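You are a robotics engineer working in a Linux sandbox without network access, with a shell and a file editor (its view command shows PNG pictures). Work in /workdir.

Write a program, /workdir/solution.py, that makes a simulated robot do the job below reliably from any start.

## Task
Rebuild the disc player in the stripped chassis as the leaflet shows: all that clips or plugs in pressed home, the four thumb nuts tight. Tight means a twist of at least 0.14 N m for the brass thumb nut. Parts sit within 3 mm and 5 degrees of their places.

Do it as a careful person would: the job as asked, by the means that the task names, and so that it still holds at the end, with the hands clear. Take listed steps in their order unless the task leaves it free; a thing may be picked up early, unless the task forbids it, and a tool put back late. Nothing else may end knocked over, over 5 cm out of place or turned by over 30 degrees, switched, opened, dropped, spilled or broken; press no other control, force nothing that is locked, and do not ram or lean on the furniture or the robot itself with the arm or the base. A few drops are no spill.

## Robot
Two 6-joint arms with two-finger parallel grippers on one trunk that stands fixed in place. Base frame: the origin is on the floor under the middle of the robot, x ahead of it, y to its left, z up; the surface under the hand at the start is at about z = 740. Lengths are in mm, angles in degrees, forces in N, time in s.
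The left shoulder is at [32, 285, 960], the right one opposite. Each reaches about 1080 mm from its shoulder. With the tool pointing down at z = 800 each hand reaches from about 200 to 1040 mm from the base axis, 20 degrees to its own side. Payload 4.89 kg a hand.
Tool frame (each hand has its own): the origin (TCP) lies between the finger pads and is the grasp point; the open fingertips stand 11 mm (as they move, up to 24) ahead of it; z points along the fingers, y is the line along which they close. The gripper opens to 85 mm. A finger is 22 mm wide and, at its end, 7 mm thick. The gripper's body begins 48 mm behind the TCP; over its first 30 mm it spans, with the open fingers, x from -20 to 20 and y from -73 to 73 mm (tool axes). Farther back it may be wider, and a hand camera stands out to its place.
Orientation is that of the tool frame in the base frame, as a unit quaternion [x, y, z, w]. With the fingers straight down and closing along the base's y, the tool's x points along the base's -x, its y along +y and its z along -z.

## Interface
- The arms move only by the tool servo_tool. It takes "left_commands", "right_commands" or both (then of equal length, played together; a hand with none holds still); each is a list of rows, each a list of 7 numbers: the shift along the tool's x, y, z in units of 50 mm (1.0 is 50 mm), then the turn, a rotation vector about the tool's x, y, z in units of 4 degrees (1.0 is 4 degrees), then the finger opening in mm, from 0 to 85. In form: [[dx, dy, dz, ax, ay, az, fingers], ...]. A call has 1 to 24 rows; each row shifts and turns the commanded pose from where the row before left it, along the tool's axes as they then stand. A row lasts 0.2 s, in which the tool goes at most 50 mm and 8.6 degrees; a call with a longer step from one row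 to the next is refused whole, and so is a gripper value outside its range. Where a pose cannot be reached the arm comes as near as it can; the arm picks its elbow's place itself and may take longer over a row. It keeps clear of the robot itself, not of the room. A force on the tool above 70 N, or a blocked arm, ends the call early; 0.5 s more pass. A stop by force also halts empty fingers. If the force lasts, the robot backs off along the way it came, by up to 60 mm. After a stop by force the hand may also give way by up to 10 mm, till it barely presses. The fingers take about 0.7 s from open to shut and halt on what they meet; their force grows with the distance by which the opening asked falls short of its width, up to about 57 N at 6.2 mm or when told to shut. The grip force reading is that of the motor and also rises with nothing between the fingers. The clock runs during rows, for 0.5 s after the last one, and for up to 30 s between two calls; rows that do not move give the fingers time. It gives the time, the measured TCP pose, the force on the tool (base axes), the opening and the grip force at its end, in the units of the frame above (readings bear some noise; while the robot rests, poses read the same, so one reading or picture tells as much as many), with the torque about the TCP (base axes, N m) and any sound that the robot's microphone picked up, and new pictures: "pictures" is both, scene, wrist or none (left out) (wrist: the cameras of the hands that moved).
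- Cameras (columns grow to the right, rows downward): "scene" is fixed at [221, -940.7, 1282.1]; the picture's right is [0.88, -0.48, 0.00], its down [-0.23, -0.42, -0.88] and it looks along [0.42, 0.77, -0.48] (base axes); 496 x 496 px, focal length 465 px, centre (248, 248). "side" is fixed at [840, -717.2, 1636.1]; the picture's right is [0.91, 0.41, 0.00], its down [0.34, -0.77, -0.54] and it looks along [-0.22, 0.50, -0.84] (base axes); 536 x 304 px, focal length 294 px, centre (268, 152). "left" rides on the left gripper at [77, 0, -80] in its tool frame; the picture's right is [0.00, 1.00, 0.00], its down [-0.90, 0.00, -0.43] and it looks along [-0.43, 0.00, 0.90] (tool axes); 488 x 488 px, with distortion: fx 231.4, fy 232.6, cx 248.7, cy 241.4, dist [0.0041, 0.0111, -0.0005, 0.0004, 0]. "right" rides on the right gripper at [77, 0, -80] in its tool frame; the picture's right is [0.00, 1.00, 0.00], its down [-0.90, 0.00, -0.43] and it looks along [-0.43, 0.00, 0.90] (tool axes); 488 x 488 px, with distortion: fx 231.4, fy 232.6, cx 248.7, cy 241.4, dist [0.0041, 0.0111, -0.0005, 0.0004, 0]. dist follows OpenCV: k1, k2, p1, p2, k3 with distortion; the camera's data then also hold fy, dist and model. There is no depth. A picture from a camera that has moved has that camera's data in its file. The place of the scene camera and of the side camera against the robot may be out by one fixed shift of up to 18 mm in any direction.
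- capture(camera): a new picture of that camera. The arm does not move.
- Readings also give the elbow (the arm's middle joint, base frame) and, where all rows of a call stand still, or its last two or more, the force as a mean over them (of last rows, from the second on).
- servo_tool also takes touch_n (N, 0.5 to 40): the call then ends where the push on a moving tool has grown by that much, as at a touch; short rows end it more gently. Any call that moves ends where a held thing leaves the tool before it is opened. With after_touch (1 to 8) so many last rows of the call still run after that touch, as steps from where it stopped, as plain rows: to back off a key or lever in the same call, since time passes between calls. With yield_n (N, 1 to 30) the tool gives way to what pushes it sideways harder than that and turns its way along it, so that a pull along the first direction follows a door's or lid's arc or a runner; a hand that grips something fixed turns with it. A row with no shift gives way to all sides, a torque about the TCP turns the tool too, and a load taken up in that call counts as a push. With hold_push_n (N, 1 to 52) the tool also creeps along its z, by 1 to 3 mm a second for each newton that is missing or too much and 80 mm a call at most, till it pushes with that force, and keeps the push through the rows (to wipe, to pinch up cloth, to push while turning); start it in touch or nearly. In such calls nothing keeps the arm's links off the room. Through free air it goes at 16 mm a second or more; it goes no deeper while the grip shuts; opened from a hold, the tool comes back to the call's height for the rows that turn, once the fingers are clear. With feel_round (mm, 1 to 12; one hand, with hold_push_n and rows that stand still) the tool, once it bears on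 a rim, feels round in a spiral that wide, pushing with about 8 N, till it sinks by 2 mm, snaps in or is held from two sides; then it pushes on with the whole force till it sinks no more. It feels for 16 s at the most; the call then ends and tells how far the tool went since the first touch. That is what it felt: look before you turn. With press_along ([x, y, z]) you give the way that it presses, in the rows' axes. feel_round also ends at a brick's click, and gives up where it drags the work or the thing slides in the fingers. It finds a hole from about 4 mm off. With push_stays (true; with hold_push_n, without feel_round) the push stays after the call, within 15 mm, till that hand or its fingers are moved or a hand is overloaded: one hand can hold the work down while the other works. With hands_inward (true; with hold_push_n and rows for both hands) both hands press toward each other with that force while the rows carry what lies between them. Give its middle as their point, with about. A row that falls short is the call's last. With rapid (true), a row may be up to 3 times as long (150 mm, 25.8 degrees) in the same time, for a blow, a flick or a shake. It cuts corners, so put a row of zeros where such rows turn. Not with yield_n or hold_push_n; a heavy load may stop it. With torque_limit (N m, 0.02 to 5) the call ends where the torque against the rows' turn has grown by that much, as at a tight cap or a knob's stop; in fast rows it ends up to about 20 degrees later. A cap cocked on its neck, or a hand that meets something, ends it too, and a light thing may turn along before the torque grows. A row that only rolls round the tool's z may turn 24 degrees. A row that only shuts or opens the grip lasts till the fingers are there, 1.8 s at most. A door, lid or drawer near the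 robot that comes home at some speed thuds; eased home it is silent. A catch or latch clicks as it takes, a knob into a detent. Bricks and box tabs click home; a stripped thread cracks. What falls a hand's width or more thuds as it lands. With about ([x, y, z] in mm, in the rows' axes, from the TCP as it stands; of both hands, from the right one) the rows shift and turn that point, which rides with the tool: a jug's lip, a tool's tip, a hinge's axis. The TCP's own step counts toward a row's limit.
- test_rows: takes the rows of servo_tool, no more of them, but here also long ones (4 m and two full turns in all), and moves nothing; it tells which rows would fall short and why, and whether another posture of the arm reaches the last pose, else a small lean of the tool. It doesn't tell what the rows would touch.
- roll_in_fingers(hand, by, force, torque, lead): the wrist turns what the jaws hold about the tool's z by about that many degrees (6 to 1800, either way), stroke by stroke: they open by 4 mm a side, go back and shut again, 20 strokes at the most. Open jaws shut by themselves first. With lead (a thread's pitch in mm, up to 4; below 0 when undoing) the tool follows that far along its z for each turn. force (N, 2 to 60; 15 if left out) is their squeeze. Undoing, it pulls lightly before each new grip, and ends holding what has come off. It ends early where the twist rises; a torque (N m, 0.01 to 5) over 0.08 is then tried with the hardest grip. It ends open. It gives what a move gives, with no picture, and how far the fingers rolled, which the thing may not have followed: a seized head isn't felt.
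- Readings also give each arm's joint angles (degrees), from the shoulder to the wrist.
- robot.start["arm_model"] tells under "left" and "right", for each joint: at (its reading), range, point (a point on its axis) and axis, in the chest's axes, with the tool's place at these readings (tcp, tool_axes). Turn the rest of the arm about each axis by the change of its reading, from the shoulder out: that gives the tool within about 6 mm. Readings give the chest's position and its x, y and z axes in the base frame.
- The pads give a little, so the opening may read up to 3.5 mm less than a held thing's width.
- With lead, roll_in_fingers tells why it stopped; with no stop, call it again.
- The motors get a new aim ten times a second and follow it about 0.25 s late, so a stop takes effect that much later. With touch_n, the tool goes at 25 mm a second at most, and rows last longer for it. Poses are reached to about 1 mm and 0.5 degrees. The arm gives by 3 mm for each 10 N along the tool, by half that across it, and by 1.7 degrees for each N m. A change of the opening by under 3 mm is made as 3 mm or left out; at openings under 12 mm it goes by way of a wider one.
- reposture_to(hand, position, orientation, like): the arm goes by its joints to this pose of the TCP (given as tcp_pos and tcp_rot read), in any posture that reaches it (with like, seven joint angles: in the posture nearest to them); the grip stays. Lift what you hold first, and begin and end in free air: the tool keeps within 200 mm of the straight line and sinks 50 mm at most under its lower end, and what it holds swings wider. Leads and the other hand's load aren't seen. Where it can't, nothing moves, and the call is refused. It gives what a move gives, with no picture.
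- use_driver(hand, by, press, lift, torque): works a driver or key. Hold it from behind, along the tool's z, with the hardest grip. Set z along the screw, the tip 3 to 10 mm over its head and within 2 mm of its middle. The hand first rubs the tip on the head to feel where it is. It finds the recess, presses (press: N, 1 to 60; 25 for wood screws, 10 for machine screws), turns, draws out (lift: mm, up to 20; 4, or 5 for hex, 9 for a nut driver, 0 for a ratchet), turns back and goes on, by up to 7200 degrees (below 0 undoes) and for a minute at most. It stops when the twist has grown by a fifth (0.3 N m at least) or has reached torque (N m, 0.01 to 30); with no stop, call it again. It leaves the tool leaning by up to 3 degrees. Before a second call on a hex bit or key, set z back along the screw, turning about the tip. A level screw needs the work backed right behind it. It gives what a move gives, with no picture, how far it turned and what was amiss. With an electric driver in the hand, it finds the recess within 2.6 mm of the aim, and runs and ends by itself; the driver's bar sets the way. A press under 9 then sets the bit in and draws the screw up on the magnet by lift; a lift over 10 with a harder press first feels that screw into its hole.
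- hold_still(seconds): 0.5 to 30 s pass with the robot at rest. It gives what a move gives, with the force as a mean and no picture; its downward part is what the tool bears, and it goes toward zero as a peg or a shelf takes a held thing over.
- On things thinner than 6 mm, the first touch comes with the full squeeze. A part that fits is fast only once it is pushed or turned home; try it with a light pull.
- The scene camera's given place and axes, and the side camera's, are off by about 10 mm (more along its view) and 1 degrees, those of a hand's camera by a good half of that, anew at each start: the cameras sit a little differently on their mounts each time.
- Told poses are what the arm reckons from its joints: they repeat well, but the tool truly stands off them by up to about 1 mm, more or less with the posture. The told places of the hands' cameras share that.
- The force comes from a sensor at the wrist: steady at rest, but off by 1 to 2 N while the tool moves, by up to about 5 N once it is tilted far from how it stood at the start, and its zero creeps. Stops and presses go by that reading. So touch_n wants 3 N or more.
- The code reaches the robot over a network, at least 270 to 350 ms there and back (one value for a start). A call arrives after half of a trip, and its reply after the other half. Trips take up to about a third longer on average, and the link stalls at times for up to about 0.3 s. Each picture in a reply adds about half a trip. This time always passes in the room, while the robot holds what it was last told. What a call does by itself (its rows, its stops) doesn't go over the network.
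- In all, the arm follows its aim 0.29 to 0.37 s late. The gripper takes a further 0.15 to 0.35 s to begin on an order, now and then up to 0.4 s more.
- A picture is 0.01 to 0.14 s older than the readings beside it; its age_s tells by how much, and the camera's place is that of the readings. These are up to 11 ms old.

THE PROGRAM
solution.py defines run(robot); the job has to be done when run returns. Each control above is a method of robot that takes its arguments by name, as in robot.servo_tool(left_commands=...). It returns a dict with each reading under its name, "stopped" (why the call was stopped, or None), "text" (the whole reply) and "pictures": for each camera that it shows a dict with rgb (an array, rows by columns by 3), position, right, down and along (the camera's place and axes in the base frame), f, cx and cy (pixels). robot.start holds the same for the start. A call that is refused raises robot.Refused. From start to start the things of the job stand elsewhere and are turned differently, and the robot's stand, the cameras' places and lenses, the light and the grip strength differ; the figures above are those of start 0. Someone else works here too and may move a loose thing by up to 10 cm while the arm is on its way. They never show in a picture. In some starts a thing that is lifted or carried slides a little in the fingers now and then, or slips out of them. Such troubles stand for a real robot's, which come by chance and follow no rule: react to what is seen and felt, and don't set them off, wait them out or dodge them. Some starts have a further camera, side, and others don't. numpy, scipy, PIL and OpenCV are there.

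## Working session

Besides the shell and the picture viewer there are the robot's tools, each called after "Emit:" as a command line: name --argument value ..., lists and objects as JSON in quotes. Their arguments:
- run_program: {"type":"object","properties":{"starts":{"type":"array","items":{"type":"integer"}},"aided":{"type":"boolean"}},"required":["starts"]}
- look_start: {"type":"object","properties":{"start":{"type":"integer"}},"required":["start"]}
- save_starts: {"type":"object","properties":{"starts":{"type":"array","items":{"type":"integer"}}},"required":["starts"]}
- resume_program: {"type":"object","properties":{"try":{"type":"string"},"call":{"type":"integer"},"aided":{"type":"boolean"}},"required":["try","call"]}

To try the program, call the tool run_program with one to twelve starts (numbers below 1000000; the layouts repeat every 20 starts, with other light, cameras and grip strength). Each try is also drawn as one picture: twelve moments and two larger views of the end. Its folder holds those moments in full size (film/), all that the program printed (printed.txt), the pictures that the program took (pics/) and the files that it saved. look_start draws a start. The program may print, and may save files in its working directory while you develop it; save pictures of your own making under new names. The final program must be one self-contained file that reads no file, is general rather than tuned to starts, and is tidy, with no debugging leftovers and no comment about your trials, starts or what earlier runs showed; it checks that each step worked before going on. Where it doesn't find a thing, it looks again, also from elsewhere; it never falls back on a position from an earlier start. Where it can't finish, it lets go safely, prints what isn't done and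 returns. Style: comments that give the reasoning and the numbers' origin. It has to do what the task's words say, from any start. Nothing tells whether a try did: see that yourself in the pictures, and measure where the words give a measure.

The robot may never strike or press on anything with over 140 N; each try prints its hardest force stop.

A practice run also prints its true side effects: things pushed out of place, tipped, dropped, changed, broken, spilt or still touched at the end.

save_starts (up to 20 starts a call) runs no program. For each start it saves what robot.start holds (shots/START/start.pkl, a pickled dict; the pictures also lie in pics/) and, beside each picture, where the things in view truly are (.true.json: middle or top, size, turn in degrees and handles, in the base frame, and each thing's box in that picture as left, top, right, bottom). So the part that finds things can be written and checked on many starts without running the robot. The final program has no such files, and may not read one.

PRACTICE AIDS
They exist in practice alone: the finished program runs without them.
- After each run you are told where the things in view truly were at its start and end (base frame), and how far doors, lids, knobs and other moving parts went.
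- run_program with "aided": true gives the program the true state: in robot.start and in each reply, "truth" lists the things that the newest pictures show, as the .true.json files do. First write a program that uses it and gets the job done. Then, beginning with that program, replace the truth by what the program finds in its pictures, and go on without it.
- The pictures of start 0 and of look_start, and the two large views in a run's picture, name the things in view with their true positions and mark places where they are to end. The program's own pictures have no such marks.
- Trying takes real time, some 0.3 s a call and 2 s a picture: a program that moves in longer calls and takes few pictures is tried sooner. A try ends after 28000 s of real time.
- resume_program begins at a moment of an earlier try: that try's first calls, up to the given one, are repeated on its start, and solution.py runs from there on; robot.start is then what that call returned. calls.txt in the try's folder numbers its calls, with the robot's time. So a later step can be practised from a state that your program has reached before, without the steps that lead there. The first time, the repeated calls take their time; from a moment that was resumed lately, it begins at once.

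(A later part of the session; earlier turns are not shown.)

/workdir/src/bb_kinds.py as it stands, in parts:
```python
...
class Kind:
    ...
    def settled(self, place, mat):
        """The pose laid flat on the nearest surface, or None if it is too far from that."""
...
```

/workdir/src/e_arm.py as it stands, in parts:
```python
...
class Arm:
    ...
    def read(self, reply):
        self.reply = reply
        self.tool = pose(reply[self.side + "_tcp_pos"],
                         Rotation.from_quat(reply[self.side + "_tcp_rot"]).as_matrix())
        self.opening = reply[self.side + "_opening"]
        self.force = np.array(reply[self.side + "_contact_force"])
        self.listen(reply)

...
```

```bash
cd /workdir && cat src/c_vision.py; cat dev/x_job.py dev/t_plan.py dev/all.py
```

```text
# ---------------------------------------------------------------------------------------------
# Seeing: fitting the edges of a solid to the hand cameras' pictures
# ---------------------------------------------------------------------------------------------

class View:
    """One picture of a hand camera."""

    COARSE = 4  # pixels to a cell of the masks

    def __init__(self, picture, eye, opening):
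        self.eye, self.opening = eye, opening
        self.focal = np.array([picture["f"], picture.get("fy", picture["f"])])
        self.centre = np.array([picture["cx"], picture["cy"]])
        self.dist = picture.get("dist", np.zeros(5))
        self.told = told_place(picture)
        self.rgb = picture["rgb"]
        self.smooth = cv2.GaussianBlur(self.rgb.astype(np.uint16) * 256, (0, 0), 0.6)
        # Most of any picture is mat, bench or chassis, which are about equally bright.
        self.brightness = np.percentile(np.log(self.rgb[len(self.rgb) // 3::4, ::4] + 4.0).mean(2), 62)

    @property
    def camera(self):
        return self.told @ self.eye.mount

    @property
    def tool(self):
        return self.told @ inverse(self.eye.told)

    def hiders(self, things):
        """The hand and these things, in the camera's frame."""
        back = inverse(self.camera)
        return ([(hand(round(self.opening)), inverse(self.eye.on_tool))]
                + [(solid, back @ place) for solid, place in things])

    def edges(self, solid, place, things, reach):
        spacing = np.clip(round(solid.extent / 20) / 2 + 0.5, 1, 3)
        return Edges(self, solid, inverse(self.camera) @ place, self.hiders(things), reach, spacing)

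    def project(self, points):
        """Pixels of points given in the camera's frame, by OpenCV's lens model."""
        depth = np.maximum(points[..., 2], 1e-3)
        x, y = np.clip(points[..., 0] / depth, -2, 2), np.clip(points[..., 1] / depth, -2, 2)
        k1, k2, p1, p2, k3 = self.dist
        r = x * x + y * y
        scale = 1 + r * (k1 + r * (k2 + r * k3))
        return np.stack([x * scale + 2 * p1 * x * y + p2 * (r + 2 * x * x),
                         y * scale + p1 * (r + 2 * y * y) + 2 * p2 * x * y],
                        axis=-1) * self.focal + self.centre

    def inside(self, pixels, border=6):
        return ((pixels > border) & (pixels < np.array(self.rgb.shape[1::-1]) - border)).all(-1)

    def shows(self, points, hiders):
        """Which of these points, given in the camera's frame, are in the picture and not hidden."""
        keep = self.inside(self.project(points)) & (points[:, 2] > 20)
        keep[keep] = (first_hit(hiders, np.zeros(3), unit(points[keep]))
                      > np.linalg.norm(points[keep], axis=1) - 1.5)
        return keep

    def rays(self):
        """A ray in the camera's frame for every COARSE-th pixel."""
        pixels = np.dstack(np.meshgrid(*(np.arange(0.0, n, self.COARSE) for n in self.rgb.shape[1::-1])))
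        flat = (pixels - self.centre) / self.focal
        for _ in range(3):
            rays = np.dstack([flat, np.ones(flat.shape[:2])])
            flat = flat + (pixels - self.project(rays)) / self.focal
        return unit(rays)

    def bare(self, things):
        """A coarse mask of the pixels that show neither the hand nor one of these things."""
        rays = self.rays()
        free = np.isinf(first_hit(self.hiders(things), np.zeros(3), rays.reshape(-1, 3)))
        return cv2.erode(free.reshape(rays.shape[:2]).astype(np.float32), np.ones((2, 2)))

    def colours(self, pixels):
        return sample(self.smooth, pixels) / np.float32(256)

    def tones(self, points):
        """At points given in the camera's frame: brightness, red against blue and green against
        both, as logarithms and taken from the mat's, so that exposure and cast drop out."""
        mix = np.float32([[1 / 3, 1, -0.5], [1 / 3, 0, 1], [1 / 3, -1, -0.5]])
        return np.log(self.colours(self.project(points)) + 4) @ mix - np.float32([self.brightness, *self.eye.cast])


def told_place(picture):
    axes = np.column_stack([picture["right"], picture["down"], picture["along"]])
    return pose(picture["position"], Rotation.from_matrix(axes).as_matrix())


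def sample(image, pixels):
    """Bilinear lookup of an array of pixels whose last axis is (column, row)."""
    grid = pixels.reshape(-1, pixels.shape[-2], 2).astype(np.float32)
    found = cv2.remap(image, grid, None, cv2.INTER_LINEAR, borderMode=cv2.BORDER_REPLICATE)
    return found.reshape(pixels.shape[:-1] + image.shape[2:])


class Edges:
    """The edges that a solid should show in a view, and the contrast found across each.

    place is the solid's pose in the camera's frame; hiders are (solid, pose) in that frame too.
    strength[i, k] tells how much of an edge lies offsets[k] pixels beside point i, and
    slope[i] how far that point's image moves across the edge for each unit of a twist()."""

    def __init__(self, view, solid, place, hiders, reach, spacing):
        points, tangents = solid.outline(inverse(place)[:3, 3], spacing)
        seen = apply(place, points)
        keep = view.shows(seen, hiders)
        self.points, seen = points[keep], seen[keep]
        if not keep.any():
            return
        self.pixels = view.project(seen)
        motion = np.stack([view.project(seen + 0.01 * axis) - self.pixels
                           for axis in place[:3, :3].T], axis=1) / 0.01
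        along = unit(np.einsum("nk,nkp->np", tangents[keep], motion))
        self.normals = along[:, ::-1] * (1, -1)
        push = np.einsum("nkp,np->nk", motion, self.normals)
        self.slope = np.hstack([push, np.radians(np.cross(self.points, push))])
        # Colour profiles in half-pixel steps, on three lines side by side to tame the grain.
        steps = np.arange(-reach - 1, reach + 1.1, 0.5)
        self.offsets = steps[1:-1]
        lines = (self.pixels[:, None, None] + np.array([-1.3, 0, 1.3])[:, None, None]
                 * along[:, None, None] + steps[:, None] * self.normals[:, None, None])
        colour = view.colours(lines)
        profile = colour.mean(1)
        self.contrast = np.linalg.norm(profile[:, 2:] - profile[:, :-2], axis=2)
        askew = np.linalg.norm(colour[:, 2] - colour[:, 0], axis=2)[:, 1:-1] / 2.6
        # Saturating at about 10 levels a pixel keeps a glint from outvoting a faint true edge.
        clear = np.maximum(self.contrast - askew - 1.5, 0)
        self.strength = clear / (clear + 10)

    def __len__(self):
        return len(self.points)

    def nearest(self, expected, width):
        """For each point, the offset of the likeliest edge near the expected one, and a weight."""
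        c = self.contrast
        peak = (c[:, 1:-1] >= c[:, :-2]) & (c[:, 1:-1] > c[:, 2:])
        bend = np.minimum(c[:, :-2] - 2 * c[:, 1:-1] + c[:, 2:], -1e-6)
        where = self.offsets[1:-1] + 0.25 * np.clip((c[:, :-2] - c[:, 2:]) / bend, -1, 1)
        worth = peak * self.strength[:, 1:-1] / (1 + ((where - expected[:, None]) / width) ** 2) ** 2
        each, best = np.arange(len(c)), worth.argmax(1)
        return where[each, best], worth[each, best]


def best_step(sets, slopes, start):
    """The step, a few units from start at most, that lays the edges on the most contrast.

    A random search that narrows on its best tries, so that no single wrong edge can trap it."""
    strength, slope = np.vstack([edges.strength for edges in sets]), np.vstack(slopes)
    random = np.random.default_rng(0)
    few = random.permutation(len(slope))[:500]
    strength, slope = strength[few], slope[few]
    ridge = strength - cv2.blur(strength, (17, 1), borderType=cv2.BORDER_REFLECT)
    mean, root = np.zeros(len(start)), np.eye(len(start))
    best = mean
    for count, soften in ((2500, 2.5), (800, 2.0), (600, 1.5), (400, 1.0)):
        table = np.pad(cv2.GaussianBlur(ridge, (13, 1), soften), ((0, 0), (1, 1)))
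        tries = np.vstack([best, mean + random.normal(size=(count, len(start))) @ root.T])
        column = np.rint(2 * tries @ slope.T).astype(int) + table.shape[1] // 2
        score = table[np.arange(len(slope)), np.clip(column, 0, table.shape[1] - 1)].mean(1)
        score -= 0.002 * ((tries - start) ** 2).sum(1)
        top = tries[np.argsort(-score)[:20]]
        best, mean = top[0], top[:8].mean(0)
        root = np.linalg.cholesky(np.cov(top.T) + 0.001 * np.eye(len(start)))
    return best


def refine_step(sets, slopes, start, width):
    """Robust least squares on the nearest edges; a unit away from start costs as much as a
    pixel's miss at one point."""
    slope, step = np.vstack(slopes), np.zeros(len(start))
    for narrowing in (1.5, 1.2, 1.0, 1.0):
        found = [edges.nearest(each @ step, width * narrowing) for edges, each in zip(sets, slopes)]
        offset, weight = (np.concatenate(column) for column in zip(*found))
        step = np.linalg.solve((slope.T * weight) @ slope + np.eye(len(start)),
                               (slope.T * weight) @ offset + start)
    return step


def leeway(frame, shifts, turns):
    """How far a thing may be off, along and about a frame's axes, as steps in the thing's own."""
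    return adjoint(frame) * np.r_[shifts, turns]


def fit(solid, place, views, freedom, things=(), reach=12):
    """The solid's pose that best suits the views, and how well it does (0 to 1).

    freedom is a leeway() round place; reach is how many pixels off the first guess may be."""
    total, sets = np.zeros(6), []
    for reach, width in [(reach, None)] * (reach > 5) + [(5, 2.0), (4, 1.2), (4, 0.8)]:
        sets = [edges for edges in (view.edges(solid, place, things, reach) for view in views) if len(edges)]
        if sum(map(len, sets)) < 12:
            return place, 0.0
        slopes = [edges.slope @ freedom for edges in sets]
        step = refine_step(sets, slopes, -total, width) if width else best_step(sets, slopes, -total)
        total, place = total + step, place @ twist(freedom @ step)
    return place, np.concatenate([edges.nearest(each @ step, 1.2)[1] for edges, each in zip(sets, slopes)]).mean()


def find_fingers(eye, views):
    """A first correction of the camera's seat, which may be out by 20 mm along its view."""
    tries = []
    for along in (0, -9, 9, -18, 18):
        eye.mount = shift(0, 0, along)
        tries.append((calibrate(eye, views)[1], eye.mount))
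    eye.mount = max(tries, key=lambda each: each[0])[1]


def calibrate(eye, views, frame=None):
    """Corrects the camera's seat by its own fingers and, if its pose is roughly given, by the
    chassis. Returns the chassis's pose and the fit's worth.

    The fingers fix where the camera sits; the chassis, seen from several sides, how it is turned."""
    freedom = np.diag([5, 5, 5] + [0.05 if frame is None else 0.5] * 3 + [3, 3, 2, 0.02, 0.02, 0.6])
    total = np.zeros(12)
    rough = [(28, None), (10, None)] if frame is None else [(10, None)]
    for reach, width in rough + [(5, 2.0), (4, 1.2), (4, 0.8), (4, 0.8)]:
        sets, slopes = [], []
        for view in views:
            place = inverse(eye.on_tool)
            seen = [(Edges(view, pads(view.opening), place, [], reach, 1), place, 0)]
            if frame is not None:
                seen.append((view.edges(CHASSIS, frame, (), reach), inverse(view.camera) @ frame, 1))
            for edges, place, moves in seen:
                if len(edges):
                    sets.append(edges)
                    slopes.append(np.c_[-edges.slope @ adjoint(inverse(place)), moves * edges.slope] @ freedom)
        if width:
            step = refine_step(sets, slopes, -total, width)
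        else:  # the rough search moves one thing only: the camera, or else the chassis
            step, free = np.zeros(12), slice(0, 3) if frame is None else slice(6, 12)
            step[free] = best_step(sets, [each[:, free] for each in slopes], -total[free])
        total += step
        eye.mount = eye.mount @ twist((freedom @ step)[:6])
        frame = None if frame is None else frame @ twist((freedom @ step)[6:])
    return frame, np.concatenate([edges.nearest(each @ step, 1.2)[1] for edges, each in zip(sets, slopes)]).mean()


def find_cast(eye, views, frame):
    """Sets the camera's colour cast to the tone of the mat, wherever these views show it."""
    spots = apply(frame, np.c_[np.random.default_rng(0).uniform(*MAT, (2000, 2)), np.zeros(2000)])
    tones = []
    for view in views:
        seen = apply(inverse(view.camera), spots)
        seen = seen[view.shows(seen, view.hiders([(CHASSIS, frame)]))]
        tones.extend(view.tones(seen) if len(seen) else [])
    eye.cast = eye.cast + np.median(tones, axis=0)[1:]


def find_leaflet(views, frame):
    """The leaflet stands behind the mat; it is wanted only so as to keep clear of it."""
    tries = []
    for x, y in itertools.product((215, 235), (0, -25, 25)):
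        place = frame @ shift(x, y, -3) @ turn(Y, 30)
        for reach in (20, 8):
            place, worth = fit(SHEET, place, views, leeway(LEVEL, (5, 7, 2), (0.1, 1, 0.5)), [(CHASSIS, frame)], reach)
        tries.append((worth, place))
        if worth > 0.5:
            break
    return max(tries, key=lambda each: each[0])
# the whole job with logging; RESUME = (checkpoint path, first step) to go on from a checkpoint
exec(open('/workdir/dev/harness.py').read())
import builtins
def print(*a,file=None,**k):
    builtins.print(*a,file=LOG,flush=True)
TN={'front panel':'black front panel','drive':'black disc drive','decoder board':'green decoder board','mains board':'brown mains board','display':'blue display board','clamp bridge':'grey clamp bridge','cooler':'finned cooler','switch':'mains switch block','tuner':'tuner module','thumb nut':'brass thumb nut','damper':'blue rubber damper','fuse':'white ceramic fuse'}
def true_at(job,part):
    c=apply(part.place,part.kind.solid.centre);ts=[t for t in job.robot.last if t['name']==TN[part.kind.name] and 'centre' in t]
    if not ts: return ''
    t=min(ts,key=lambda t:np.linalg.norm(np.array(t['centre'])-c));return 'truth-belief '+r1(np.array(t['centre'])-c)
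def wrap_after(cls,name,after):
    f=getattr(cls,name)
    def g(self,*a,**k):
        r=f(self,*a,**k);after(self,r,*a,**k);return r
    setattr(cls,name,g)
def where(job,part): return r1(apply(inverse(job.room.frame)@part.place,part.kind.solid.centre))+' z'+r1((inverse(job.room.frame)@part.place)[:3,2])
wrap_after(Job,'choose',lambda j,p,s,*a:log('PLAN',s.name,p and f'{p.cost:.1f} {p.arm.side} open {p.opening} grip {gname(p)} -> {p.goal.kind} from {where(j,p.part)}'))
wrap_after(Job,'close_look',lambda j,r,p:log('   seen',r,where(j,p.part),true_at(j,p.part)))
def rel(arm,tool,t=''): log('     off seat',t,r1(arm.tool[:3,3]-tool[:3,3]),r1(step_of(arm.tool@inverse(tool))[3:]))
wrap_after(Job,'line_up',lambda j,r,s,p:rel(p.arm,r,'hover'))
wrap_after(Job,'sink',lambda j,r,arm,seated,*a:rel(arm,seated,f'sunk {r}'))
wrap_after(Job,'see_seated',lambda j,r,arm,part,*a:log(f'   seated {r:.1f}',true_at(j,part)))
wrap_after(Job,'survey',lambda j,r:(log('frame',r1(j.room.frame[:3,3])),parts(j)))
wrap_after(Job,'look_round',lambda j,r,ps,spot:log('   look_round',[p.place is not None and where(j,p) for p in ps if not p.home]))
wrap_after(Job,'look_again',lambda j,r,ps,h:log('   look_again',[(p.kind.name,p.place is not None) for p in ps if p.place is None]))
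_co=Job.carry_out
def co(self,step):
    k=next(i for i,s in enumerate(STEPS) if s is step);save(self,f'step {k} {step.name}');SHOW[0]=1;_co(self,step)
Job.carry_out=co
RESUME=None
def run(robot):
    if RESUME: job=load(Job,robot,RESUME[0])
    else: px=Proxy(robot);job=px.job=Job(px)
    try:
        if RESUME:
            for step in STEPS[RESUME[1]:RESUME[2]]: job.carry_out(step)
        else: job.work()
    except Exception: log('GAVE UP',traceback.format_exc())
    save(job,'end');job.leave()
    left=[p.kind.name for p in job.room.parts if not p.home];log('RESULT',left);builtins.print('left',len(left),left[:1])
exec(open('/workdir/dev/rec.py').read())
class Fake: pass
def job_of(n):
    D=pickle.load(open(f'/workdir/data/s{n}.pkl','rb'));c=pickle.load(open(f'/workdir/data/cal{n}.pkl','rb'));r=Fake();r.start=dict(D['start']);r.start['text']=''
    fake=dict(position=[0,0,0],right=[1,0,0],down=[0,1,0],along=[0,0,1]);r.start['pictures']=dict(left=fake,right=fake)
    job=Job(r);R=job.room;R.frame=R.chassis=c['frame']
    for name,s,p in pickle.load(open(f'/workdir/data/det{n}.pkl','rb')):
        next(q for q in R.parts if q.kind.name==name and q.place is None).place=KINDS[name].settled(p)
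    lf=pickle.load(open('/workdir/data/leaf.pkl','rb'));R.leaflet=lf.get(n,R.leaflet)
    R.parts[17].place=R.frame@shift(157,40,0)
    return job
def dry(job,plan):
    R=job.room;arm=plan.arm;K=plan.part.kind;tool=plan.start@plan.grip.tool;hold=inverse(plan.grip.tool);msg=''
    park=shift(400,arm.sign*330,1000)@DOWN;things=R.things();at=park;n=0
    for options in ([(-60, 0, -55), (0, 55, -50), (0, -55, -50), (-30, 0, -70), (0, 0, -80)],[(0, 0, -30), (0, 0, -40)]):
        for o in options:
            spot=tool@shift(*o)
            if R.free(arm,spot,85,things,5) and R.route(arm,at,spot,85,things): at=spot;n+=1;break
    if n<2: msg+=f'!look{n}'
    over=moved(plan.goal.place,Z*(K.entry+6 if plan.goal.kind!='mat' else plan.grip.short+15))@plan.grip.tool
    if not R.route(arm,moved(tool,20*Z),over,plan.grip.width,R.things([plan.part]),(K.solid,hold)): msg+='!carry'
    plan.part.place=plan.goal.place
    if not R.route(arm,back(moved(plan.goal.place@plan.grip.tool,plan.grip.short*Z),30),park,plan.grip.width+5,R.things()): msg+='!leave'
    return msg
def why(job,part,goals):
    from collections import Counter
    R=job.room;K=part.kind;things=R.things([part]);names={id(v):k for k,v in globals().items() if isinstance(v,Solid)}
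    def blk(arm,tool,w,sl):
        if tool[2,2]>=STEEPEST: return None
        if arm.joints(tool) is None or arm.joints(back(tool,45)) is None: return 'reach'
        if not R.reaches(arm,tool) or not R.reaches(arm,back(tool,30)): return 'arm'
        g=[(min(gap(t,o,[th],4) for t,o in ([(moved(tool,1.7*Z),w),(moved(tool,1.7*Z),min(85,w+2*sl))] if th[0] is GROUND else [(back(tool,d),min(85,w+2*sl)) for d in(0,12,30)]))-(th[0] is GROUND),names[id(th[0])]) for th in things];m=min(g)
        return 'ok' if m[0]>=0 else f'{m[1]}{m[0]:.0f}'
    for k,g in enumerate(K.grips):
        if k%2: continue
        a=Counter(blk(arm,s@gg.tool,g.width,2.5) for arm in [job.arms[1 if (inverse(R.frame)@part.place)[1,3]>0 else -1]] for gg in K.grips[k:k+2] for s in (K.spun(part.place,15) if K.spin is not None else [part.place]));a.pop(None,0)
        b=Counter(blk(arm,moved(o.place@gg.tool,g.short*Z),g.width,2) for arm in [job.arms[1 if (inverse(R.frame)@part.place)[1,3]>0 else -1]] for gg in K.grips[k:k+2] for o in goals if g.seats or o.kind=='mat');b.pop(None,0)
        if a: print('    grip',k//2,dict(a.most_common(5)),'ok' in a,'->',dict(b.most_common(4)))
if __name__=='__main__':
  for n in map(int,sys.argv[1:]):
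    job=job_of(n);line='';t0=time.time()
    for step in STEPS:
        chain=[]
        for _ in range(4):
            plan=job.choose(step,())
            if not plan:
                p=next(p for p in job.room.parts if p.kind.name==step.name and not p.home);L=inverse(job.room.frame)@p.place
                if os.environ.get('W'): print('  ',step.name);why(job,p,[Goal(g,0,'seat') for g in p.kind.spun(job.seat(step),30)]+job.resting_places(p))
                chain.append(f'NONE{apply(L,p.kind.solid.centre).round().astype(int).tolist()}z{L[:3,2].round(1).tolist()}'.replace(' ',''));p.place=job.seat(step);p.home=True;break
            chain.append(f'{plan.arm.side[0]}{gname(plan)}{plan.goal.kind[0]}{plan.cost:.1f}'+dry(job,plan))
            if plan.goal.kind=='seat': plan.part.home=True;break
        if len(chain)>1 or not plan or plan.cost>3 or '!' in chain[0]: line+=f' {step.name.split()[-1][:4] if "board" not in step.name else step.name[:4]}:'+'>'.join(chain)
    print(n-20,f'{time.time()-t0:.0f}s',line,flush=True)
import glob as _g, pickle, time, os, sys
for _f in sorted(_g.glob('/workdir/src/*.py')): exec(compile(open(_f).read(),_f,'exec'),globals())
np.set_printoptions(precision=2,suppress=True,linewidth=170)
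def gname(plan):
    for d in(0,1.5,3):
        for k,g in enumerate(plan.part.kind.grips):
            if np.allclose(back(g.tool,d),plan.grip.tool) and g.width==plan.grip.width: return str(k//2)+(f'-{d}' if d else '')
```

```bash
cd /workdir && python - <<'E'
import re
s=open('dev/t_plan.py').read()
s=s.replace("next(q for q in R.parts if q.kind.name==name and q.place is None).place=KINDS[name].settled(p)","f=KINDS[name].settled(p,R.frame[2,3]);next(q for q in R.parts if q.kind.name==name and q.place is None).place=p if f is None else f")
s=s.replace("if g.seats or o.kind=='mat'","if g.seats or o.kind!='seat'")
open('dev/t_plan.py','w').write(s)
E
(python dev/t_plan.py 20 21 22 23 24 25 26 27 28 29 > /tmp/p1.txt 2>&1 &) ; python dev/t_plan.py 30 31 32 33 34 35 36 37 38 39 > /tmp/p2.txt 2>&1; sleep 20; cat /tmp/p1.txt /tmp/p2.txt
```

```text
0 11s  tune:r1h3.9>r0s3.7 damp:l8m7.6>l7m2.4>l0s1.0 disp:r2m6.9>r1s3.0
1 11s  tune:r1h4.7>r0s2.0 nut:r3m1.7>r0s1.0 disp:r1s4.1
2 14s  tune:r1h2.9>r0s2.0 disp:r1s4.3
3 12s  tune:r1h3.5>r0s2.0 damp:l15m8.7>l7m2.8>l0s1.0 disp:r1s3.0
4 12s  swit:l3m1.4>l0s2.4 tune:r1h2.7>r0s2.0 damp:l8m7.6>l7m2.5>l0s0.9 damp:l11m8.1>l7m2.8>l0s1.0 disp:r1s3.5
5 13s  tune:r1h3.2>r0s2.0 disp:r2m7.0>r1s3.0
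6 11s  fuse:l4-1.5m0.9>l0s2.0 tune:r1h3.6>r0s2.0 damp:l7m3.0>l0s0.9 damp:l5m6.8>l7m2.5>l0s1.0
7 12s  fuse:l2-1.5m2.6>l0s1.5 tune:r1h3.4>r0s2.0 disp:r2m7.3>r1s3.0
8 13s  swit:l4m2.2>l0s1.4 fuse:l6m2.0>l0s1.9 tune:r1h3.3>r0s2.0 nut:r1m0.8>r0s1.0 disp:r1s4.3
9 12s  fuse:l5m1.5>l0s2.0 damp:l4m1.4>l0s0.9 damp:l8m7.6>l7m3.3>l0s1.0 disp:r1s3.8
10 11s  tune:r1h3.4>r0s2.0 damp:l8m7.6>l7m2.8>l0s1.0 brid:r13m1.1>r0s1.5 disp:r2m7.2>r1s3.0
11 13s  damp:l8m7.5>l7m3.0>l0s0.9 damp:l6m9.1>l7m2.6>l0s1.0 disp:r1s4.1
12 13s  fuse:l4m0.8>l0s2.0 tune:r1h3.8>r0s2.0 disp:r2m7.1>r1s3.0
13 11s  cool:r2m1.3>r0s1.0 disp:r1s4.4
14 14s  swit:l2m1.3>l0s2.4 tune:r1h3.4>r0s2.0
15 12s  tune:r1h3.7>r0s3.6
16 11s  tune:r1h2.7>r0s3.6
17 10s  tune:r1h2.7>r0s2.0 damp:l8m7.4>l7m2.5>l0s1.0 disp:r1s3.4
18 11s  tune:r1h3.3>r0s2.0 damp:l11m8.1>l7m2.8>l0s1.0 disp:r1s3.9
19 11s  fuse:l1s3.0 tune:r1h3.1>r0s2.0 disp:r1s3.7
```

```bash
cd /workdir && cat dev/harness.py dev/sm.py dev/lg.sh; ls runs | tail -30; df -h /workdir | tail -1
```

```text
# development only: logs calls and fits, saves checkpoints
exec(open('/workdir/dev/all.py').read())
import re,traceback,copy
VERBOSE=[0];LOG=open('log.txt','w');T0=time.time();NAMES={id(v):k for k,v in list(globals().items()) if isinstance(v,Solid)}
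def log(*a): print(*a,file=LOG,flush=True)
def r1(x,n=1): return str(np.round(np.asarray(x,float),n).tolist()).replace(' ','')
class Proxy:
    def __init__(s,robot,n=0): s.r=robot;s.n=n;s.start=robot.start;s.Refused=robot.Refused;s.job=None;s.truth={};s.last=[];s.jaw=0
    def __getattr__(s,name):
        f=getattr(s.r,name)
        def g(**k):
            s.n+=1
            try: r=f(**k)
            except Exception as e: log(s.n,name,'REFUSED',e);raise
            s.last=r.get('truth') or s.last
            h=k.get('hand') or ('left' if 'left_commands' in k else 'right' if 'right_commands' in k else None)
            if h and (VERBOSE[0] or r['stopped'] or 'heard' in r['text'] or len(k)>2 or name!='servo_tool' or 'reach' in r['text'] or abs(k[h+'_commands'][-1][6]-s.jaw)>1):
                s.jaw=k[h+'_commands'][-1][6] if name=='servo_tool' else -9
                rows=k.get(h+'_commands');o={a:b for a,b in k.items() if a not in(h+'_commands','pictures','hand','press_along')}
                txt=' | '.join(l for l in r['text'].split('\n') if not re.match(r'(t|left[_ ][\w \']*|right[_ ][\w \']*|chest \w+|picture.*|truth|stops so far|hardest press[^:]*):',l) and l.strip())
                F=s.job.room.frame if s.job else np.eye(4)
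                log(f"  {s.n} t{r['t']:.0f} {h[0]}",name if not rows else f'{len(rows)}r j{rows[-1][6]:.0f}',o or '','@',r1(apply(inverse(F),r[h+'_tcp_pos'])),'F',r1(r[h+'_contact_force']),'M',r1(r[h+'_moment'],2),'o',r[h+'_opening'],r[h+'_finger_force'],re.sub(r'stopped in row (\d+) \(\w+ hand\):',r'r\1',txt)[:500].replace('the force on the tool changed by as much as was asked; the commanded pose now lies on the row\'s line, as far along as the tool got','TOUCH'))
            return r
        return g
_fit=fit;SHOW=[0];NPIC=[0]
def fit(solid,place,views,freedom,things=(),reach=12):
    p,w=_fit(solid,place,views,freedom,things,reach)
    if SHOW[0]:
        NPIC[0]+=1;c=pose(solid.centre)
        log(f'    fit#{NPIC[0]}',NAMES.get(id(solid)),len(views),'v d',r1(apply(p,solid.centre)-apply(place,solid.centre),2),r1(step_of(p@inverse(place))[3:]),f'w {w:.2f}')
        pickle.dump((NAMES.get(id(solid)),place,p,freedom,[(NAMES.get(id(a)),b) for a,b in things],[dict(vars(v),smooth=None,eye=vars(v.eye).copy(),rgb=cv2.imencode('.png',v.rgb)[1]) for v in views]),open(f'fit{NPIC[0]}.pkl','wb'))
    return p,w
def quiet(f):
    def g(*a,**k):
        old=SHOW[0];SHOW[0]=0
        try: return f(*a,**k)
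        finally: SHOW[0]=old
    return g
search=quiet(search);find_chassis=quiet(find_chassis);find_leaflet=quiet(find_leaflet)
def save(job,tag):
    n=job.robot.n
    st=dict(n=n,frame=job.room.frame,chassis=job.room.chassis,leaflet=job.room.leaflet,parts=[(p.place,p.home) for p in job.room.parts],active=job.active and job.active.sign,
      arms={s:dict(eye=vars(a.eye).copy(),aim=a.aim,jaw=a.jaw,root=a.root,limits=a.limits) for s,a in job.arms.items()},model=job.robot.start['arm_model'],extra={k:v for k,v in vars(job).items() if k not in('robot','room','arms','active')} and None)
    pickle.dump(st,open(f'ck{n}.pkl','wb'));log('CHECKPOINT',n,tag,f'real {time.time()-T0:.0f} cpu {time.process_time():.0f}')
def load(cls,robot,path):
    st=pickle.load(open(path,'rb'));px=Proxy(robot,st['n']);px.start=dict(robot.start);px.start['arm_model']=st['model']
    fake=dict(position=[0,0,0],right=[1,0,0],down=[0,1,0],along=[0,0,1]);px.start['pictures']=dict(left=fake,right=fake)
    job=cls(px);px.job=job;job.room.frame=st['frame'];job.room.chassis=st.get('chassis',st['frame']);job.room.leaflet=st['leaflet'];job.active=job.arms.get(st['active'])
    for p,(a,b) in zip(job.room.parts,st['parts']): p.place,p.home=a,b
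    for s,a in job.arms.items():
        d=st['arms'][s];vars(a.eye).update(d['eye']);a.aim=d['aim'] if apart(d['aim'],a.tool)[0]<3 else a.tool;a.jaw=d['jaw']
    return job
def parts(job):
    for p in job.room.parts: log('   ',p.kind.name,p.place is not None and (r1(apply(inverse(job.room.frame)@p.place,p.kind.solid.centre)),'tilt',round(angle(p.place[:3,2],Z))),p.home)
def traced(cls,name,check=False):
    f=getattr(cls,name)
    def g(self,*a,**k):
        if check: save(self,name+' '+' '.join(str(getattr(getattr(x,'kind',x),'name',x))[:40] for x in a[:1]))
        else: log('>',name,*[getattr(getattr(x,'kind',x),'name','') for x in a])
        try: return f(self,*a,**k)
        except Trouble as e:
            if not hasattr(e,'told'): log('! TROUBLE',name,e);e.told=1
            raise
    setattr(cls,name,g)
# python dev/sm.py RUN_DIR... : one line per step: plans, troubles, time
import sys,re
for d in sys.argv[1:]:
    L=open(f'/workdir/runs/{d}/log.txt').read().split('\n');out=[];real=''
    for i,l in enumerate(L):
        if l.startswith('CHECKPOINT'):
            w=l.split();real=' '.join(w[-4:])
            if w[2]=='step': out.append([f'{w[3]}{w[4][:4]}@{w[1]}'])
        elif not out: 
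            if 'look_again' in l and 'False' in l: print('  ',l.strip())
        elif l.startswith('PLAN'): m=re.search(r'(\w)\w+ open \S+ grip (\S+) -> (\w)',l);out[-1].append(''.join(m.groups()) if m else 'NONE')
        elif re.match(r'[a-z][a-z ]+: ',l): out[-1].append('['+l.split(': ',1)[1][:28]+']')
        elif 'seen False' in l: out[-1].append('replan')
        elif 'sunk False' in l: out[-1].append('nosink')
        elif re.match(r'\w*(Error|Stuck|Trouble|Lost|Refused)\w*:',l): out[-1].append('!!'+l[:60])
        elif re.search(r'force on the tool (was|rose|went|above)|blocked|cracks|thud',l): out[-1].append('<'+(re.search(r'thud|crack|blocked',l) or ['force'])[0]+'>')
    print(d,real,'|',' '.join(o[0]+':'+'>'.join(o[1:]) for o in out if len(o)>2 or 'ALL' in sys.argv),[l for l in L if l.startswith('RESULT')][0][:40] if any(l.startswith('RESULT') for l in L) else '')
#!/bin/bash
# dev/lg.sh RUN FROM_CALL [lines]
awk -v n=$2 'f==0 && ($1=="CHECKPOINT" && $2>=n || $1+0>=n && $2 ~ /^t/){f=1} f' /workdir/runs/$1/log.txt | head -${3:-30} | sed 's/ M \[[^]]*\]//; s/hardest press of base, trunk or arm so far: [0-9]* N//; s/the commanded pose now lies.*//' | cut -c1-${W:-210}
008_start36
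008_start37
008_start38
008_start39
009_start0
010_start1
011_start0
011_start11
011_start16
011_start9
012_start11
013_start11
014_start11
015_start11
016_start11
017_start11
018_start11
019_start11
020_start11
021_start40
021_start41
021_start42
021_start43
021_start44
021_start45
021_start46
021_start47
022_start44
023_start43
023_start44
/dev/vda        252G  3.2G   79G   4% /
```

```bash
cd /workdir && W=330 dev/lg.sh 021_start41 328 45; python dev/sm.py 021_start4{0,1,2,3,4,5,6,7}
```

```text
  328 t1291 r 3r j28  @ [-47.8,63.4,96.6] F [0.2,0.3,0.5] o 28.4 0.1 
    fit#125 NUT 1 v d [-0.27,-0.02,-0.74] [0.2,-0.2,0.0] w 0.65
    fit#126 NUT 1 v d [-0.53,-0.61,-2.57] [-0.0,-0.2,0.0] w 0.64
    fit#127 NUT 1 v d [-0.82,-1.21,-4.29] [-0.2,-0.1,-0.0] w 0.61
   seated -0.7 truth-belief [-0.4,-0.3,0.3]
CHECKPOINT 328 step 14 thumb nut real 2393 cpu 61
PLAN thumb nut 1.7 right open 31.2 grip 2 -> mat from [-123.7,-419.9,1.2] z[-0.7,-0.0,0.7]
  329 t1296 r 18r j85  @ [-68.2,-419.5,81.9] F [0.9,0.6,0.9] o 85.3 0.1 
    fit#128 NUT 2 v d [-0.35,-0.55,0.01] [-0.6,2.6,-0.6] w 0.56
    fit#129 NUT 2 v d [-0.02,-0.02,-0.01] [-0.1,0.3,-0.1] w 0.57
    fit#130 NUT 2 v d [2.05,-0.38,-0.29] [1.5,5.9,-1.9] w 0.21
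    fit#131 NUT 2 v d [0.06,-0.28,-0.28] [2.0,0.5,-2.6] w 0.20
   seen True [-124.0,-420.5,1.2] z[-0.7,0.0,0.7] truth-belief [187.8,372.6,39.4]
  331 t1300 r 3r j31  @ [-124.2,-419.8,49.4] F [0.5,0.1,0.8] o 31.7 0.0 
  332 t1302 r 6r j31 {'touch_n': 6} @ [-124.6,-419.8,24.1] F [0.4,0.3,0.5] o 31.7 0.1 
  333 t1304 r 3r j0  @ [-124.6,-420.1,24.5] F [-0.7,0.4,2.7] o 18.4 52.1 
  334 t1306 r 5r j0 {'touch_n': 25} @ [-124.1,-420.5,44.7] F [0.5,0.1,-0.3] o 18.4 51.6 
    fit#132 NUT 1 v d [-0.3,0.13,0.14] [0.2,0.4,0.0] w 0.53
    fit#133 NUT 1 v d [-0.29,0.14,-0.18] [0.0,0.1,0.0] w 0.61
  336 t1313 r 4r j0 {'touch_n': 6} @ [18.6,-399.1,37.6] F [0.5,1.0,0.5] o 18.4 52.2 
  337 t1316 r 10r j0 {'touch_n': 4} @ [18.6,-398.8,25.2] F [0.0,1.0,1.0] o 18.4 52.2 r9 TOUCH
  338 t1317 r 2r j24  @ [18.5,-398.7,25.2] F [0.4,1.1,1.3] o 23.0 0.1 
PLAN thumb nut 1.0 right open 31.2 grip 0 -> seat from [5.0,-390.0,6.4] z[-0.0,-0.0,1.0]
  340 t1322 r 9r j85  @ [62.6,-405.1,88.4] F [0.2,-0.1,0.7] o 85.3 0.0 
    fit#134 NUT 2 v d [-0.67,-0.88,-0.39] [1.0,-1.3,-0.0] w 0.65
    fit#135 NUT 2 v d [0.03,0.0,-0.05] [0.1,-0.1,-0.0] w 0.65
    fit#136 NUT 2 v d [-0.61,-0.94,2.22] [1.1,-1.7,0.0] w 0.38
    fit#137 NUT 2 v d [-0.12,-0.0,0.41] [0.1,-0.0,0.0] w 0.39
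   seen True [4.4,-390.9,6.0] z[-0.0,-0.0,1.0] truth-belief [59.5,342.5,34.6]
  342 t1327 r 3r j31  @ [4.3,-390.6,57.8] F [0.4,0.5,0.6] o 31.7 0.0 
  343 t1329 r 5r j31 {'touch_n': 6} @ [4.2,-390.4,32.2] F [0.5,0.3,0.6] o 31.7 0.1 
  344 t1331 r 3r j0  @ [4.2,-390.3,32.4] F [0.5,0.4,1.0] o 18.7 51.8 
  345 t1333 r 4r j0 {'touch_n': 25} @ [4.2,-390.3,52.3] F [0.5,0.1,0.1] o 18.7 51.9 
    fit#138 NUT 1 v d [0.21,-0.07,-0.01] [0.2,0.3,0.0] w 0.42
    fit#139 NUT 1 v d [1.07,-0.64,-1.42] [0.7,1.2,-0.0] w 0.46
    fit#140 CHASSIS 1 v d [-0.87,-0.63,0.27] [0.0,0.0,0.1] w 0.50
  348 t1342 r 3r j0 {'touch_n': 6} @ [-46.5,-47.5,78.1] F [0.9,0.1,0.3] o 18.7 51.4 
     off seat hover [-0.4,-0.0,12.3] [-0.3,-0.0,-0.0]
  352 t1348 r 9r j0 {'touch_n': 5} @ [-47.7,-48.1,70.6] F [0.1,-0.4,0.3] o 18.7 52.2 r7 TOUCH
     off seat sunk True [0.3,0.2,3.8] [-0.3,-0.0,-0.0]
  353 t1413 r roll_in_fingers {'by': 1800, 'torque': 0.2, 'lead': 0.8} @ [-47.1,-47.4,69.5] F [-0.3,0.1,0.6] o 28.4 0.0 fingers rolled: 1000.0 | strokes: 7
  354 t1476 r roll_in_fingers {'by': 1800, 'torque': 0.2, 'lead': 0.8} @ [-47.8,-48.3,69.3] F [0.5,0.1,0.3] o 28.1 0.0 fingers rolled: 900.0 | strokes: 6
  355 t1479 r roll_in_fingers {'by': 1800, 'torque': 0.2, 'lead': 0.8} @ [-48.0,-48.2,71.3] F [0.3,0.1,0.6] o 0.0 39.3 fingers rolled: 0.0 | strokes: 0 | stopped: the jaws are shut, and hold nothing
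  356 t1481 r roll_in_fingers {'by': 1800, 'torque': 0.2, 'lead': 0.8} @ [-48.0,-48.2,71.3] F [0.2,0.0,0.4] o 0.0 38.7 fingers rolled: 0.0 | strokes: 0 | stopped: the jaws are shut, and hold nothing
  357 t1484 r roll_in_fingers {'by': 1800, 'torque': 0.2, 'lead': 0.8} @ [-48.0,-48.2,71.3] F [0.3,-0.1,0.3] o 0.0 39.0 fingers rolled: 0.0 | strokes: 0 | stopped: the jaws are shut, and hold nothing
021_start40 real 1456 cpu 61 | 4tune@125:r2h>r0s 9damp@225:l12m><blocked>>[the arm was stopped on its w]>l12m><blocked>>[the arm was stopped on its w]>l12m><blocked>>[the arm was stopped on its w]>l12m><blocked>>[the arm was stopped on its w]>l12m><blocked>>[the arm was stopped on its w]>l12m><blocked>>[the arm was stopped on its w]>l12m><blocked>>[the arm was stopped on its w]>l12m><blocked>>[the arm was stopped on its w]>l12m><blocked>>[the arm was stopped on its w]>l12m><blocked>>[the arm was stopped on its w]>l12m>l7m>l0s 11thum@307:r0s>[it slipped out of the finger]>r0s RESULT ['thumb nut', 'thumb nut', 'thumb
021_start41 real 2717 cpu 62 | 4tune@137:r2h>r0s 14thum@328:r2m>r0s RESULT ['thumb nut', 'clamp bridge', 'di
021_start42 real 1728 cpu 54 | 4tune@151:r2h>r0s 7damp@220:l0s>nosink RESULT ['thumb nut', 'thumb nut', 'thumb
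021_start43 real 853 cpu 68 | 2swit@76:l0s>[it is not where it was]>l2m><blocked>>[the arm was stopped on its w]>l4m>l0s 3fuse@112:l0s>[it did not go home]>l0s>[the fingers did not close on]>NONE>NONE>NONE RESULT ['fuse', 'tuner', 'cooler', 'damp
021_start44 real 970 cpu 60 | 2swit@74:l3m>l0s 4tune@124:r2h>r0s 7damp@194:l1s><blocked>>[the arm was stopped on its w]>l1s 8damp@213:l7-1.5m>l0s 9damp@238:r12-1.5m>[the arm was stopped on its w]>r12-1.5m>[the arm was stopped on its w]>r12-1.5m>[the arm was stopped on its w]>r12-1.5m>[the arm was stopped on its w]>r12-1.5m>[the arm was stopped on its w]>r12-1.5m>[the arm was stopped on its w]>r12-1.5m>[the arm was stopped on its w]>r12-1.5m>[the arm was stopped on its w]>r12-1.5m>[the arm was stopped on its w]>r12-1.5m>[the arm was stopped on its w]>r12-1.5m>[the arm was stopped on its w]>r12-1.5m>[the arm was stopped on its w]>r12-1.5m>[the arm was stopped on its w]>r12-1.5m>[the arm was stopped on its w] RESULT ['damper', 'drive', 'thumb nut', 
021_start45 real 2958 cpu 60 | 4tune@128:r2h>r0s 5cool@161:r0s>nosink>nosink 11thum@281:r0s>[it slipped out of the finger]>r0s RESULT ['thumb nut', 'clamp bridge', 'di
021_start46 real 948 cpu 75 | 3fuse@92:l2-3m>[the fingers did not close on]>l2-3m>[the fingers did not close on]>l2-1.5m>[it slipped out of the finger]>l0s>[it did not go home]>l0s>[the fingers did not close on]>NONE>r0s>[it is not where it was]>r4-3m>r0s>replan>r0s>[the fingers met something]>r1s>[the fingers met something]>r0s>[the fingers met something]>r0s>[it is not where it was]>r0s>[it is not where it was] RESULT ['fuse', 'tuner', 'cooler', 'damp
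021_start47 real 1043 cpu 98 | 3fuse@81:l2m>l0s 4tune@124:r2h>r0s>[it is not where it was]>r1s>[it does not show at its seat]>r0s>[it is not where it was]>NONE>NONE>NONE RESULT ['tuner', 'cooler', 'damper', 'da
```

```bash
cd /workdir && grep -h "roll_in" runs/021_start40/log.txt runs/021_start45/log.txt runs/021_start41/log.txt | sed 's/ M \[[^]]*\]//; s/hardest press of base, trunk or arm so far: [0-9]* N//' | cut -c1-300 | head -40
```

```text
  331 t913 r roll_in_fingers {'by': 1800, 'torque': 0.2, 'lead': 0.8} @ [64.0,62.8,70.1] F [0.0,-0.7,-0.7] o 28.3 0.0  | fingers rolled: 1060.0 | strokes: 7
  332 t924 r roll_in_fingers {'by': 1800, 'torque': 0.2, 'lead': 0.8} @ [64.2,63.0,73.2] F [-0.3,-0.6,0.9] o 0.0 35.6  | stopped: the force on the tool passed its limit at 75 N (the readings are from after the stop); the commanded pose is now the measured one | fingers rolled: 0.0 | strokes: 0
  333 t927 r roll_in_fingers {'by': 1800, 'torque': 0.2, 'lead': 0.8} @ [64.0,63.0,74.1] F [-0.6,-0.7,0.7] o 0.0 34.9  | fingers rolled: 0.0 | strokes: 0 | stopped: the jaws are shut, and hold nothing
  334 t929 r roll_in_fingers {'by': 1800, 'torque': 0.2, 'lead': 0.8} @ [64.0,63.0,74.1] F [-0.5,-0.7,0.5] o 0.0 35.4  | fingers rolled: 0.0 | strokes: 0 | stopped: the jaws are shut, and hold nothing
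  335 t932 r roll_in_fingers {'by': 1800, 'torque': 0.2, 'lead': 0.8} @ [64.0,63.0,74.1] F [-0.6,-0.7,0.6] o 0.0 35.9  | fingers rolled: 0.0 | strokes: 0 | stopped: the jaws are shut, and hold nothing
  336 t934 r roll_in_fingers {'by': 1800, 'torque': 0.2, 'lead': 0.8} @ [64.0,63.0,74.1] F [-0.4,-0.7,0.7] o 0.0 35.6  | fingers rolled: 0.0 | strokes: 0 | stopped: the jaws are shut, and hold nothing
  337 t937 r roll_in_fingers {'by': 1800, 'torque': 0.2, 'lead': 0.8} @ [64.0,63.0,74.1] F [-0.5,-0.9,0.3] o 0.0 35.1  | fingers rolled: 0.0 | strokes: 0 | stopped: the jaws are shut, and hold nothing
  338 t939 r roll_in_fingers {'by': 1800, 'torque': 0.2, 'lead': 0.8} @ [64.0,63.0,74.1] F [-0.4,-0.7,0.4] o 0.0 35.7  | fingers rolled: 0.0 | strokes: 0 | stopped: the jaws are shut, and hold nothing
  307 t860 r roll_in_fingers {'by': 1800, 'torque': 0.2, 'lead': 0.8} @ [62.1,59.2,69.7] F [-0.9,0.2,0.7] o 28.3 0.0 fingers rolled: 1060.0 | strokes: 7
  308 t923 r roll_in_fingers {'by': 1800, 'torque': 0.2, 'lead': 0.8} @ [61.9,59.5,68.6] F [-1.0,0.5,0.0] o 28.3 0.1 fingers rolled: 900.0 | strokes: 6
  309 t958 r roll_in_fingers {'by': 1800, 'torque': 0.2, 'lead': 0.8} @ [61.5,59.3,67.5] F [-0.4,0.2,0.4] o 28.3 0.1 fingers rolled: 202.0 | strokes: 4 | stopped: the twist at the wrist rose to the torque asked for
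  310 t970 r roll_in_fingers {'by': 1800, 'torque': 0.2, 'lead': 0.8} @ [61.5,59.4,67.5] F [-0.7,0.3,0.3] o 28.3 0.1 fingers rolled: 0.0 | strokes: 2 | stopped: the twist at the wrist rose to the torque asked for
  323 t1065 r roll_in_fingers {'by': 1800, 'torque': 0.2, 'lead': 0.8} @ [60.8,-52.6,69.6] F [0.0,-0.3,0.6] o 28.3 0.0 fingers rolled: 1060.0 | strokes: 7
  324 t1128 r roll_in_fingers {'by': 1800, 'torque': 0.2, 'lead': 0.8} @ [61.4,-52.4,67.1] F [-0.1,0.4,1.0] o 28.3 0.0 fingers rolled: 900.0 | strokes: 6
  325 t1161 r roll_in_fingers {'by': 1800, 'torque': 0.2, 'lead': 0.8} @ [61.4,-52.3,66.5] F [-0.3,0.4,0.2] o 28.3 0.2 fingers rolled: 212.0 | strokes: 4 | stopped: the twist at the wrist rose to the torque asked for
  326 t1174 r roll_in_fingers {'by': 1800, 'torque': 0.2, 'lead': 0.8} @ [61.5,-52.3,66.6] F [-0.7,-0.3,1.2] o 28.3 0.1 fingers rolled: 0.0 | strokes: 2 | stopped: the twist at the wrist rose to the torque asked for
  338 t1268 r roll_in_fingers {'by': 1800, 'torque': 0.2, 'lead': 0.8} @ [-52.2,59.8,69.6] F [-0.1,0.1,0.9] o 28.3 0.0 fingers rolled: 1050.0 | strokes: 7
  339 t1330 r roll_in_fingers {'by': 1800, 'torque': 0.2, 'lead': 0.8} @ [-52.8,59.7,68.3] F [0.1,0.2,0.4] o 28.3 0.0 fingers rolled: 900.0 | strokes: 6
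  340 t1365 r roll_in_fingers {'by': 1800, 'torque': 0.2, 'lead': 0.8} @ [-52.6,59.9,67.6] F [-0.1,0.6,0.2] o 28.3 0.0 fingers rolled: 202.0 | strokes: 4 | stopped: the twist at the wrist rose to the torque asked for
  341 t1378 r roll_in_fingers {'by': 1800, 'torque': 0.2, 'lead': 0.8} @ [-52.7,59.9,67.6] F [0.0,0.9,0.3] o 28.3 0.1 fingers rolled: 0.0 | strokes: 2 | stopped: the twist at the wrist rose to the torque asked for
  353 t1469 r roll_in_fingers {'by': 1800, 'torque': 0.2, 'lead': 0.8} @ [-52.5,-51.7,70.0] F [-0.7,0.8,0.3] o 28.3 0.1 fingers rolled: 1000.0 | strokes: 7
  354 t1532 r roll_in_fingers {'by': 1800, 'torque': 0.2, 'lead': 0.8} @ [-50.5,-50.6,68.6] F [-0.6,0.4,0.3] o 28.3 0.0 fingers rolled: 900.0 | strokes: 6
  355 t1570 r roll_in_fingers {'by': 1800, 'torque': 0.2, 'lead': 0.8} @ [-51.1,-50.7,71.4] F [0.2,0.4,1.0] o 0.0 44.8 fingers rolled: 279.0 | strokes: 3 | stopped: the grip shut on nothing
  356 t1573 r roll_in_fingers {'by': 1800, 'torque': 0.2, 'lead': 0.8} @ [-51.1,-50.7,71.4] F [0.0,0.3,0.7] o 0.0 44.3 fingers rolled: 0.0 | strokes: 0 | stopped: the jaws are shut, and hold nothing
  357 t1575 r roll_in_fingers {'by': 1800, 'torque': 0.2, 'lead': 0.8} @ [-51.1,-50.7,71.4] F [0.1,0.5,0.8] o 0.0 44.9 fingers rolled: 0.0 | strokes: 0 | stopped: the jaws are shut, and hold nothing
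  358 t1578 r roll_in_fingers {'by': 1800, 'torque': 0.2, 'lead': 0.8} @ [-51.1,-50.7,71.4] F [0.0,0.5,0.9] o 0.0 44.7 fingers rolled: 0.0 | strokes: 0 | stopped: the jaws are shut, and hold nothing
  359 t1580 r roll_in_fingers {'by': 1800, 'torque': 0.2, 'lead': 0.8} @ [-51.1,-50.7,71.4] F [0.0,0.2,0.8] o 0.0 45.3 fingers rolled: 0.0 | strokes: 0 | stopped: the jaws are shut, and hold nothing
  360 t1582 r roll_in_fingers {'by': 1800, 'torque': 0.2, 'lead': 0.8} @ [-51.1,-50.7,71.4] F [0.0,0.4,1.0] o 0.0 45.6 fingers rolled: 0.0 | strokes: 0 | stopped: the jaws are shut, and hold nothing
  291 t777 r roll_in_fingers {'by': 1800, 'torque': 0.2, 'lead': 0.8} @ [65.6,63.0,68.5] F [0.9,0.1,-0.2] o 28.4 0.0 fingers rolled: 1060.0 | strokes: 7
  292 t842 r roll_in_fingers {'by': 1800, 'torque': 0.2, 'lead': 0.8} @ [65.3,63.3,66.7] F [0.6,0.0,0.9] o 28.4 0.1 fingers rolled: 900.0 | strokes: 6
  293 t876 r roll_in_fingers {'by': 1800, 'torque': 0.2, 'lead': 0.8} @ [65.2,63.2,66.3] F [0.2,0.1,0.2] o 28.4 0.0 fingers rolled: 202.0 | strokes: 4 | stopped: the twist at the wrist rose to the torque asked for
  294 t889 r roll_in_fingers {'by': 1800, 'torque': 0.2, 'lead': 0.8} @ [65.2,63.3,66.4] F [0.4,0.3,0.4] o 28.4 0.1 fingers rolled: 0.0 | strokes: 2 | stopped: the twist at the wrist rose to the torque asked for
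  310 t988 r roll_in_fingers {'by': 1800, 'torque': 0.2, 'lead': 0.8} @ [64.9,-48.5,67.9] F [0.6,0.3,0.5] o 28.4 0.0 fingers rolled: 1070.0 | strokes: 7
  311 t1050 r roll_in_fingers {'by': 1800, 'torque': 0.2, 'lead': 0.8} @ [64.3,-48.5,65.1] F [0.2,-0.3,0.9] o 28.4 0.1 fingers rolled: 900.0 | strokes: 6
  312 t1085 r roll_in_fingers {'by': 1800, 'torque': 0.2, 'lead': 0.8} @ [65.1,-48.3,64.2] F [0.3,0.2,0.5] o 28.4 0.1 fingers rolled: 182.0 | strokes: 4 | stopped: the twist at the wrist rose to the torque asked for
  324 t1178 r roll_in_fingers {'by': 1800, 'torque': 0.2, 'lead': 0.8} @ [-47.6,63.3,69.6] F [0.4,0.1,0.7] o 28.4 0.0 fingers rolled: 1050.0 | strokes: 7
  325 t1242 r roll_in_fingers {'by': 1800, 'torque': 0.2, 'lead': 0.8} @ [-47.4,63.6,66.9] F [0.1,0.3,0.4] o 28.4 0.1 fingers rolled: 900.0 | strokes: 6
  326 t1276 r roll_in_fingers {'by': 1800, 'torque': 0.2, 'lead': 0.8} @ [-47.5,63.8,66.7] F [0.6,-0.1,0.1] o 28.4 0.1 fingers rolled: 228.0 | strokes: 4 | stopped: the twist at the wrist rose to the torque asked for
  327 t1289 r roll_in_fingers {'by': 1800, 'torque': 0.2, 'lead': 0.8} @ [-47.5,63.7,66.8] F [-0.1,0.3,0.9] o 28.4 0.0 fingers rolled: 1.0 | strokes: 2 | stopped: the twist at the wrist rose to the torque asked for
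  353 t1413 r roll_in_fingers {'by': 1800, 'torque': 0.2, 'lead': 0.8} @ [-47.1,-47.4,69.5] F [-0.3,0.1,0.6] o 28.4 0.0 fingers rolled: 1000.0 | strokes: 7
```

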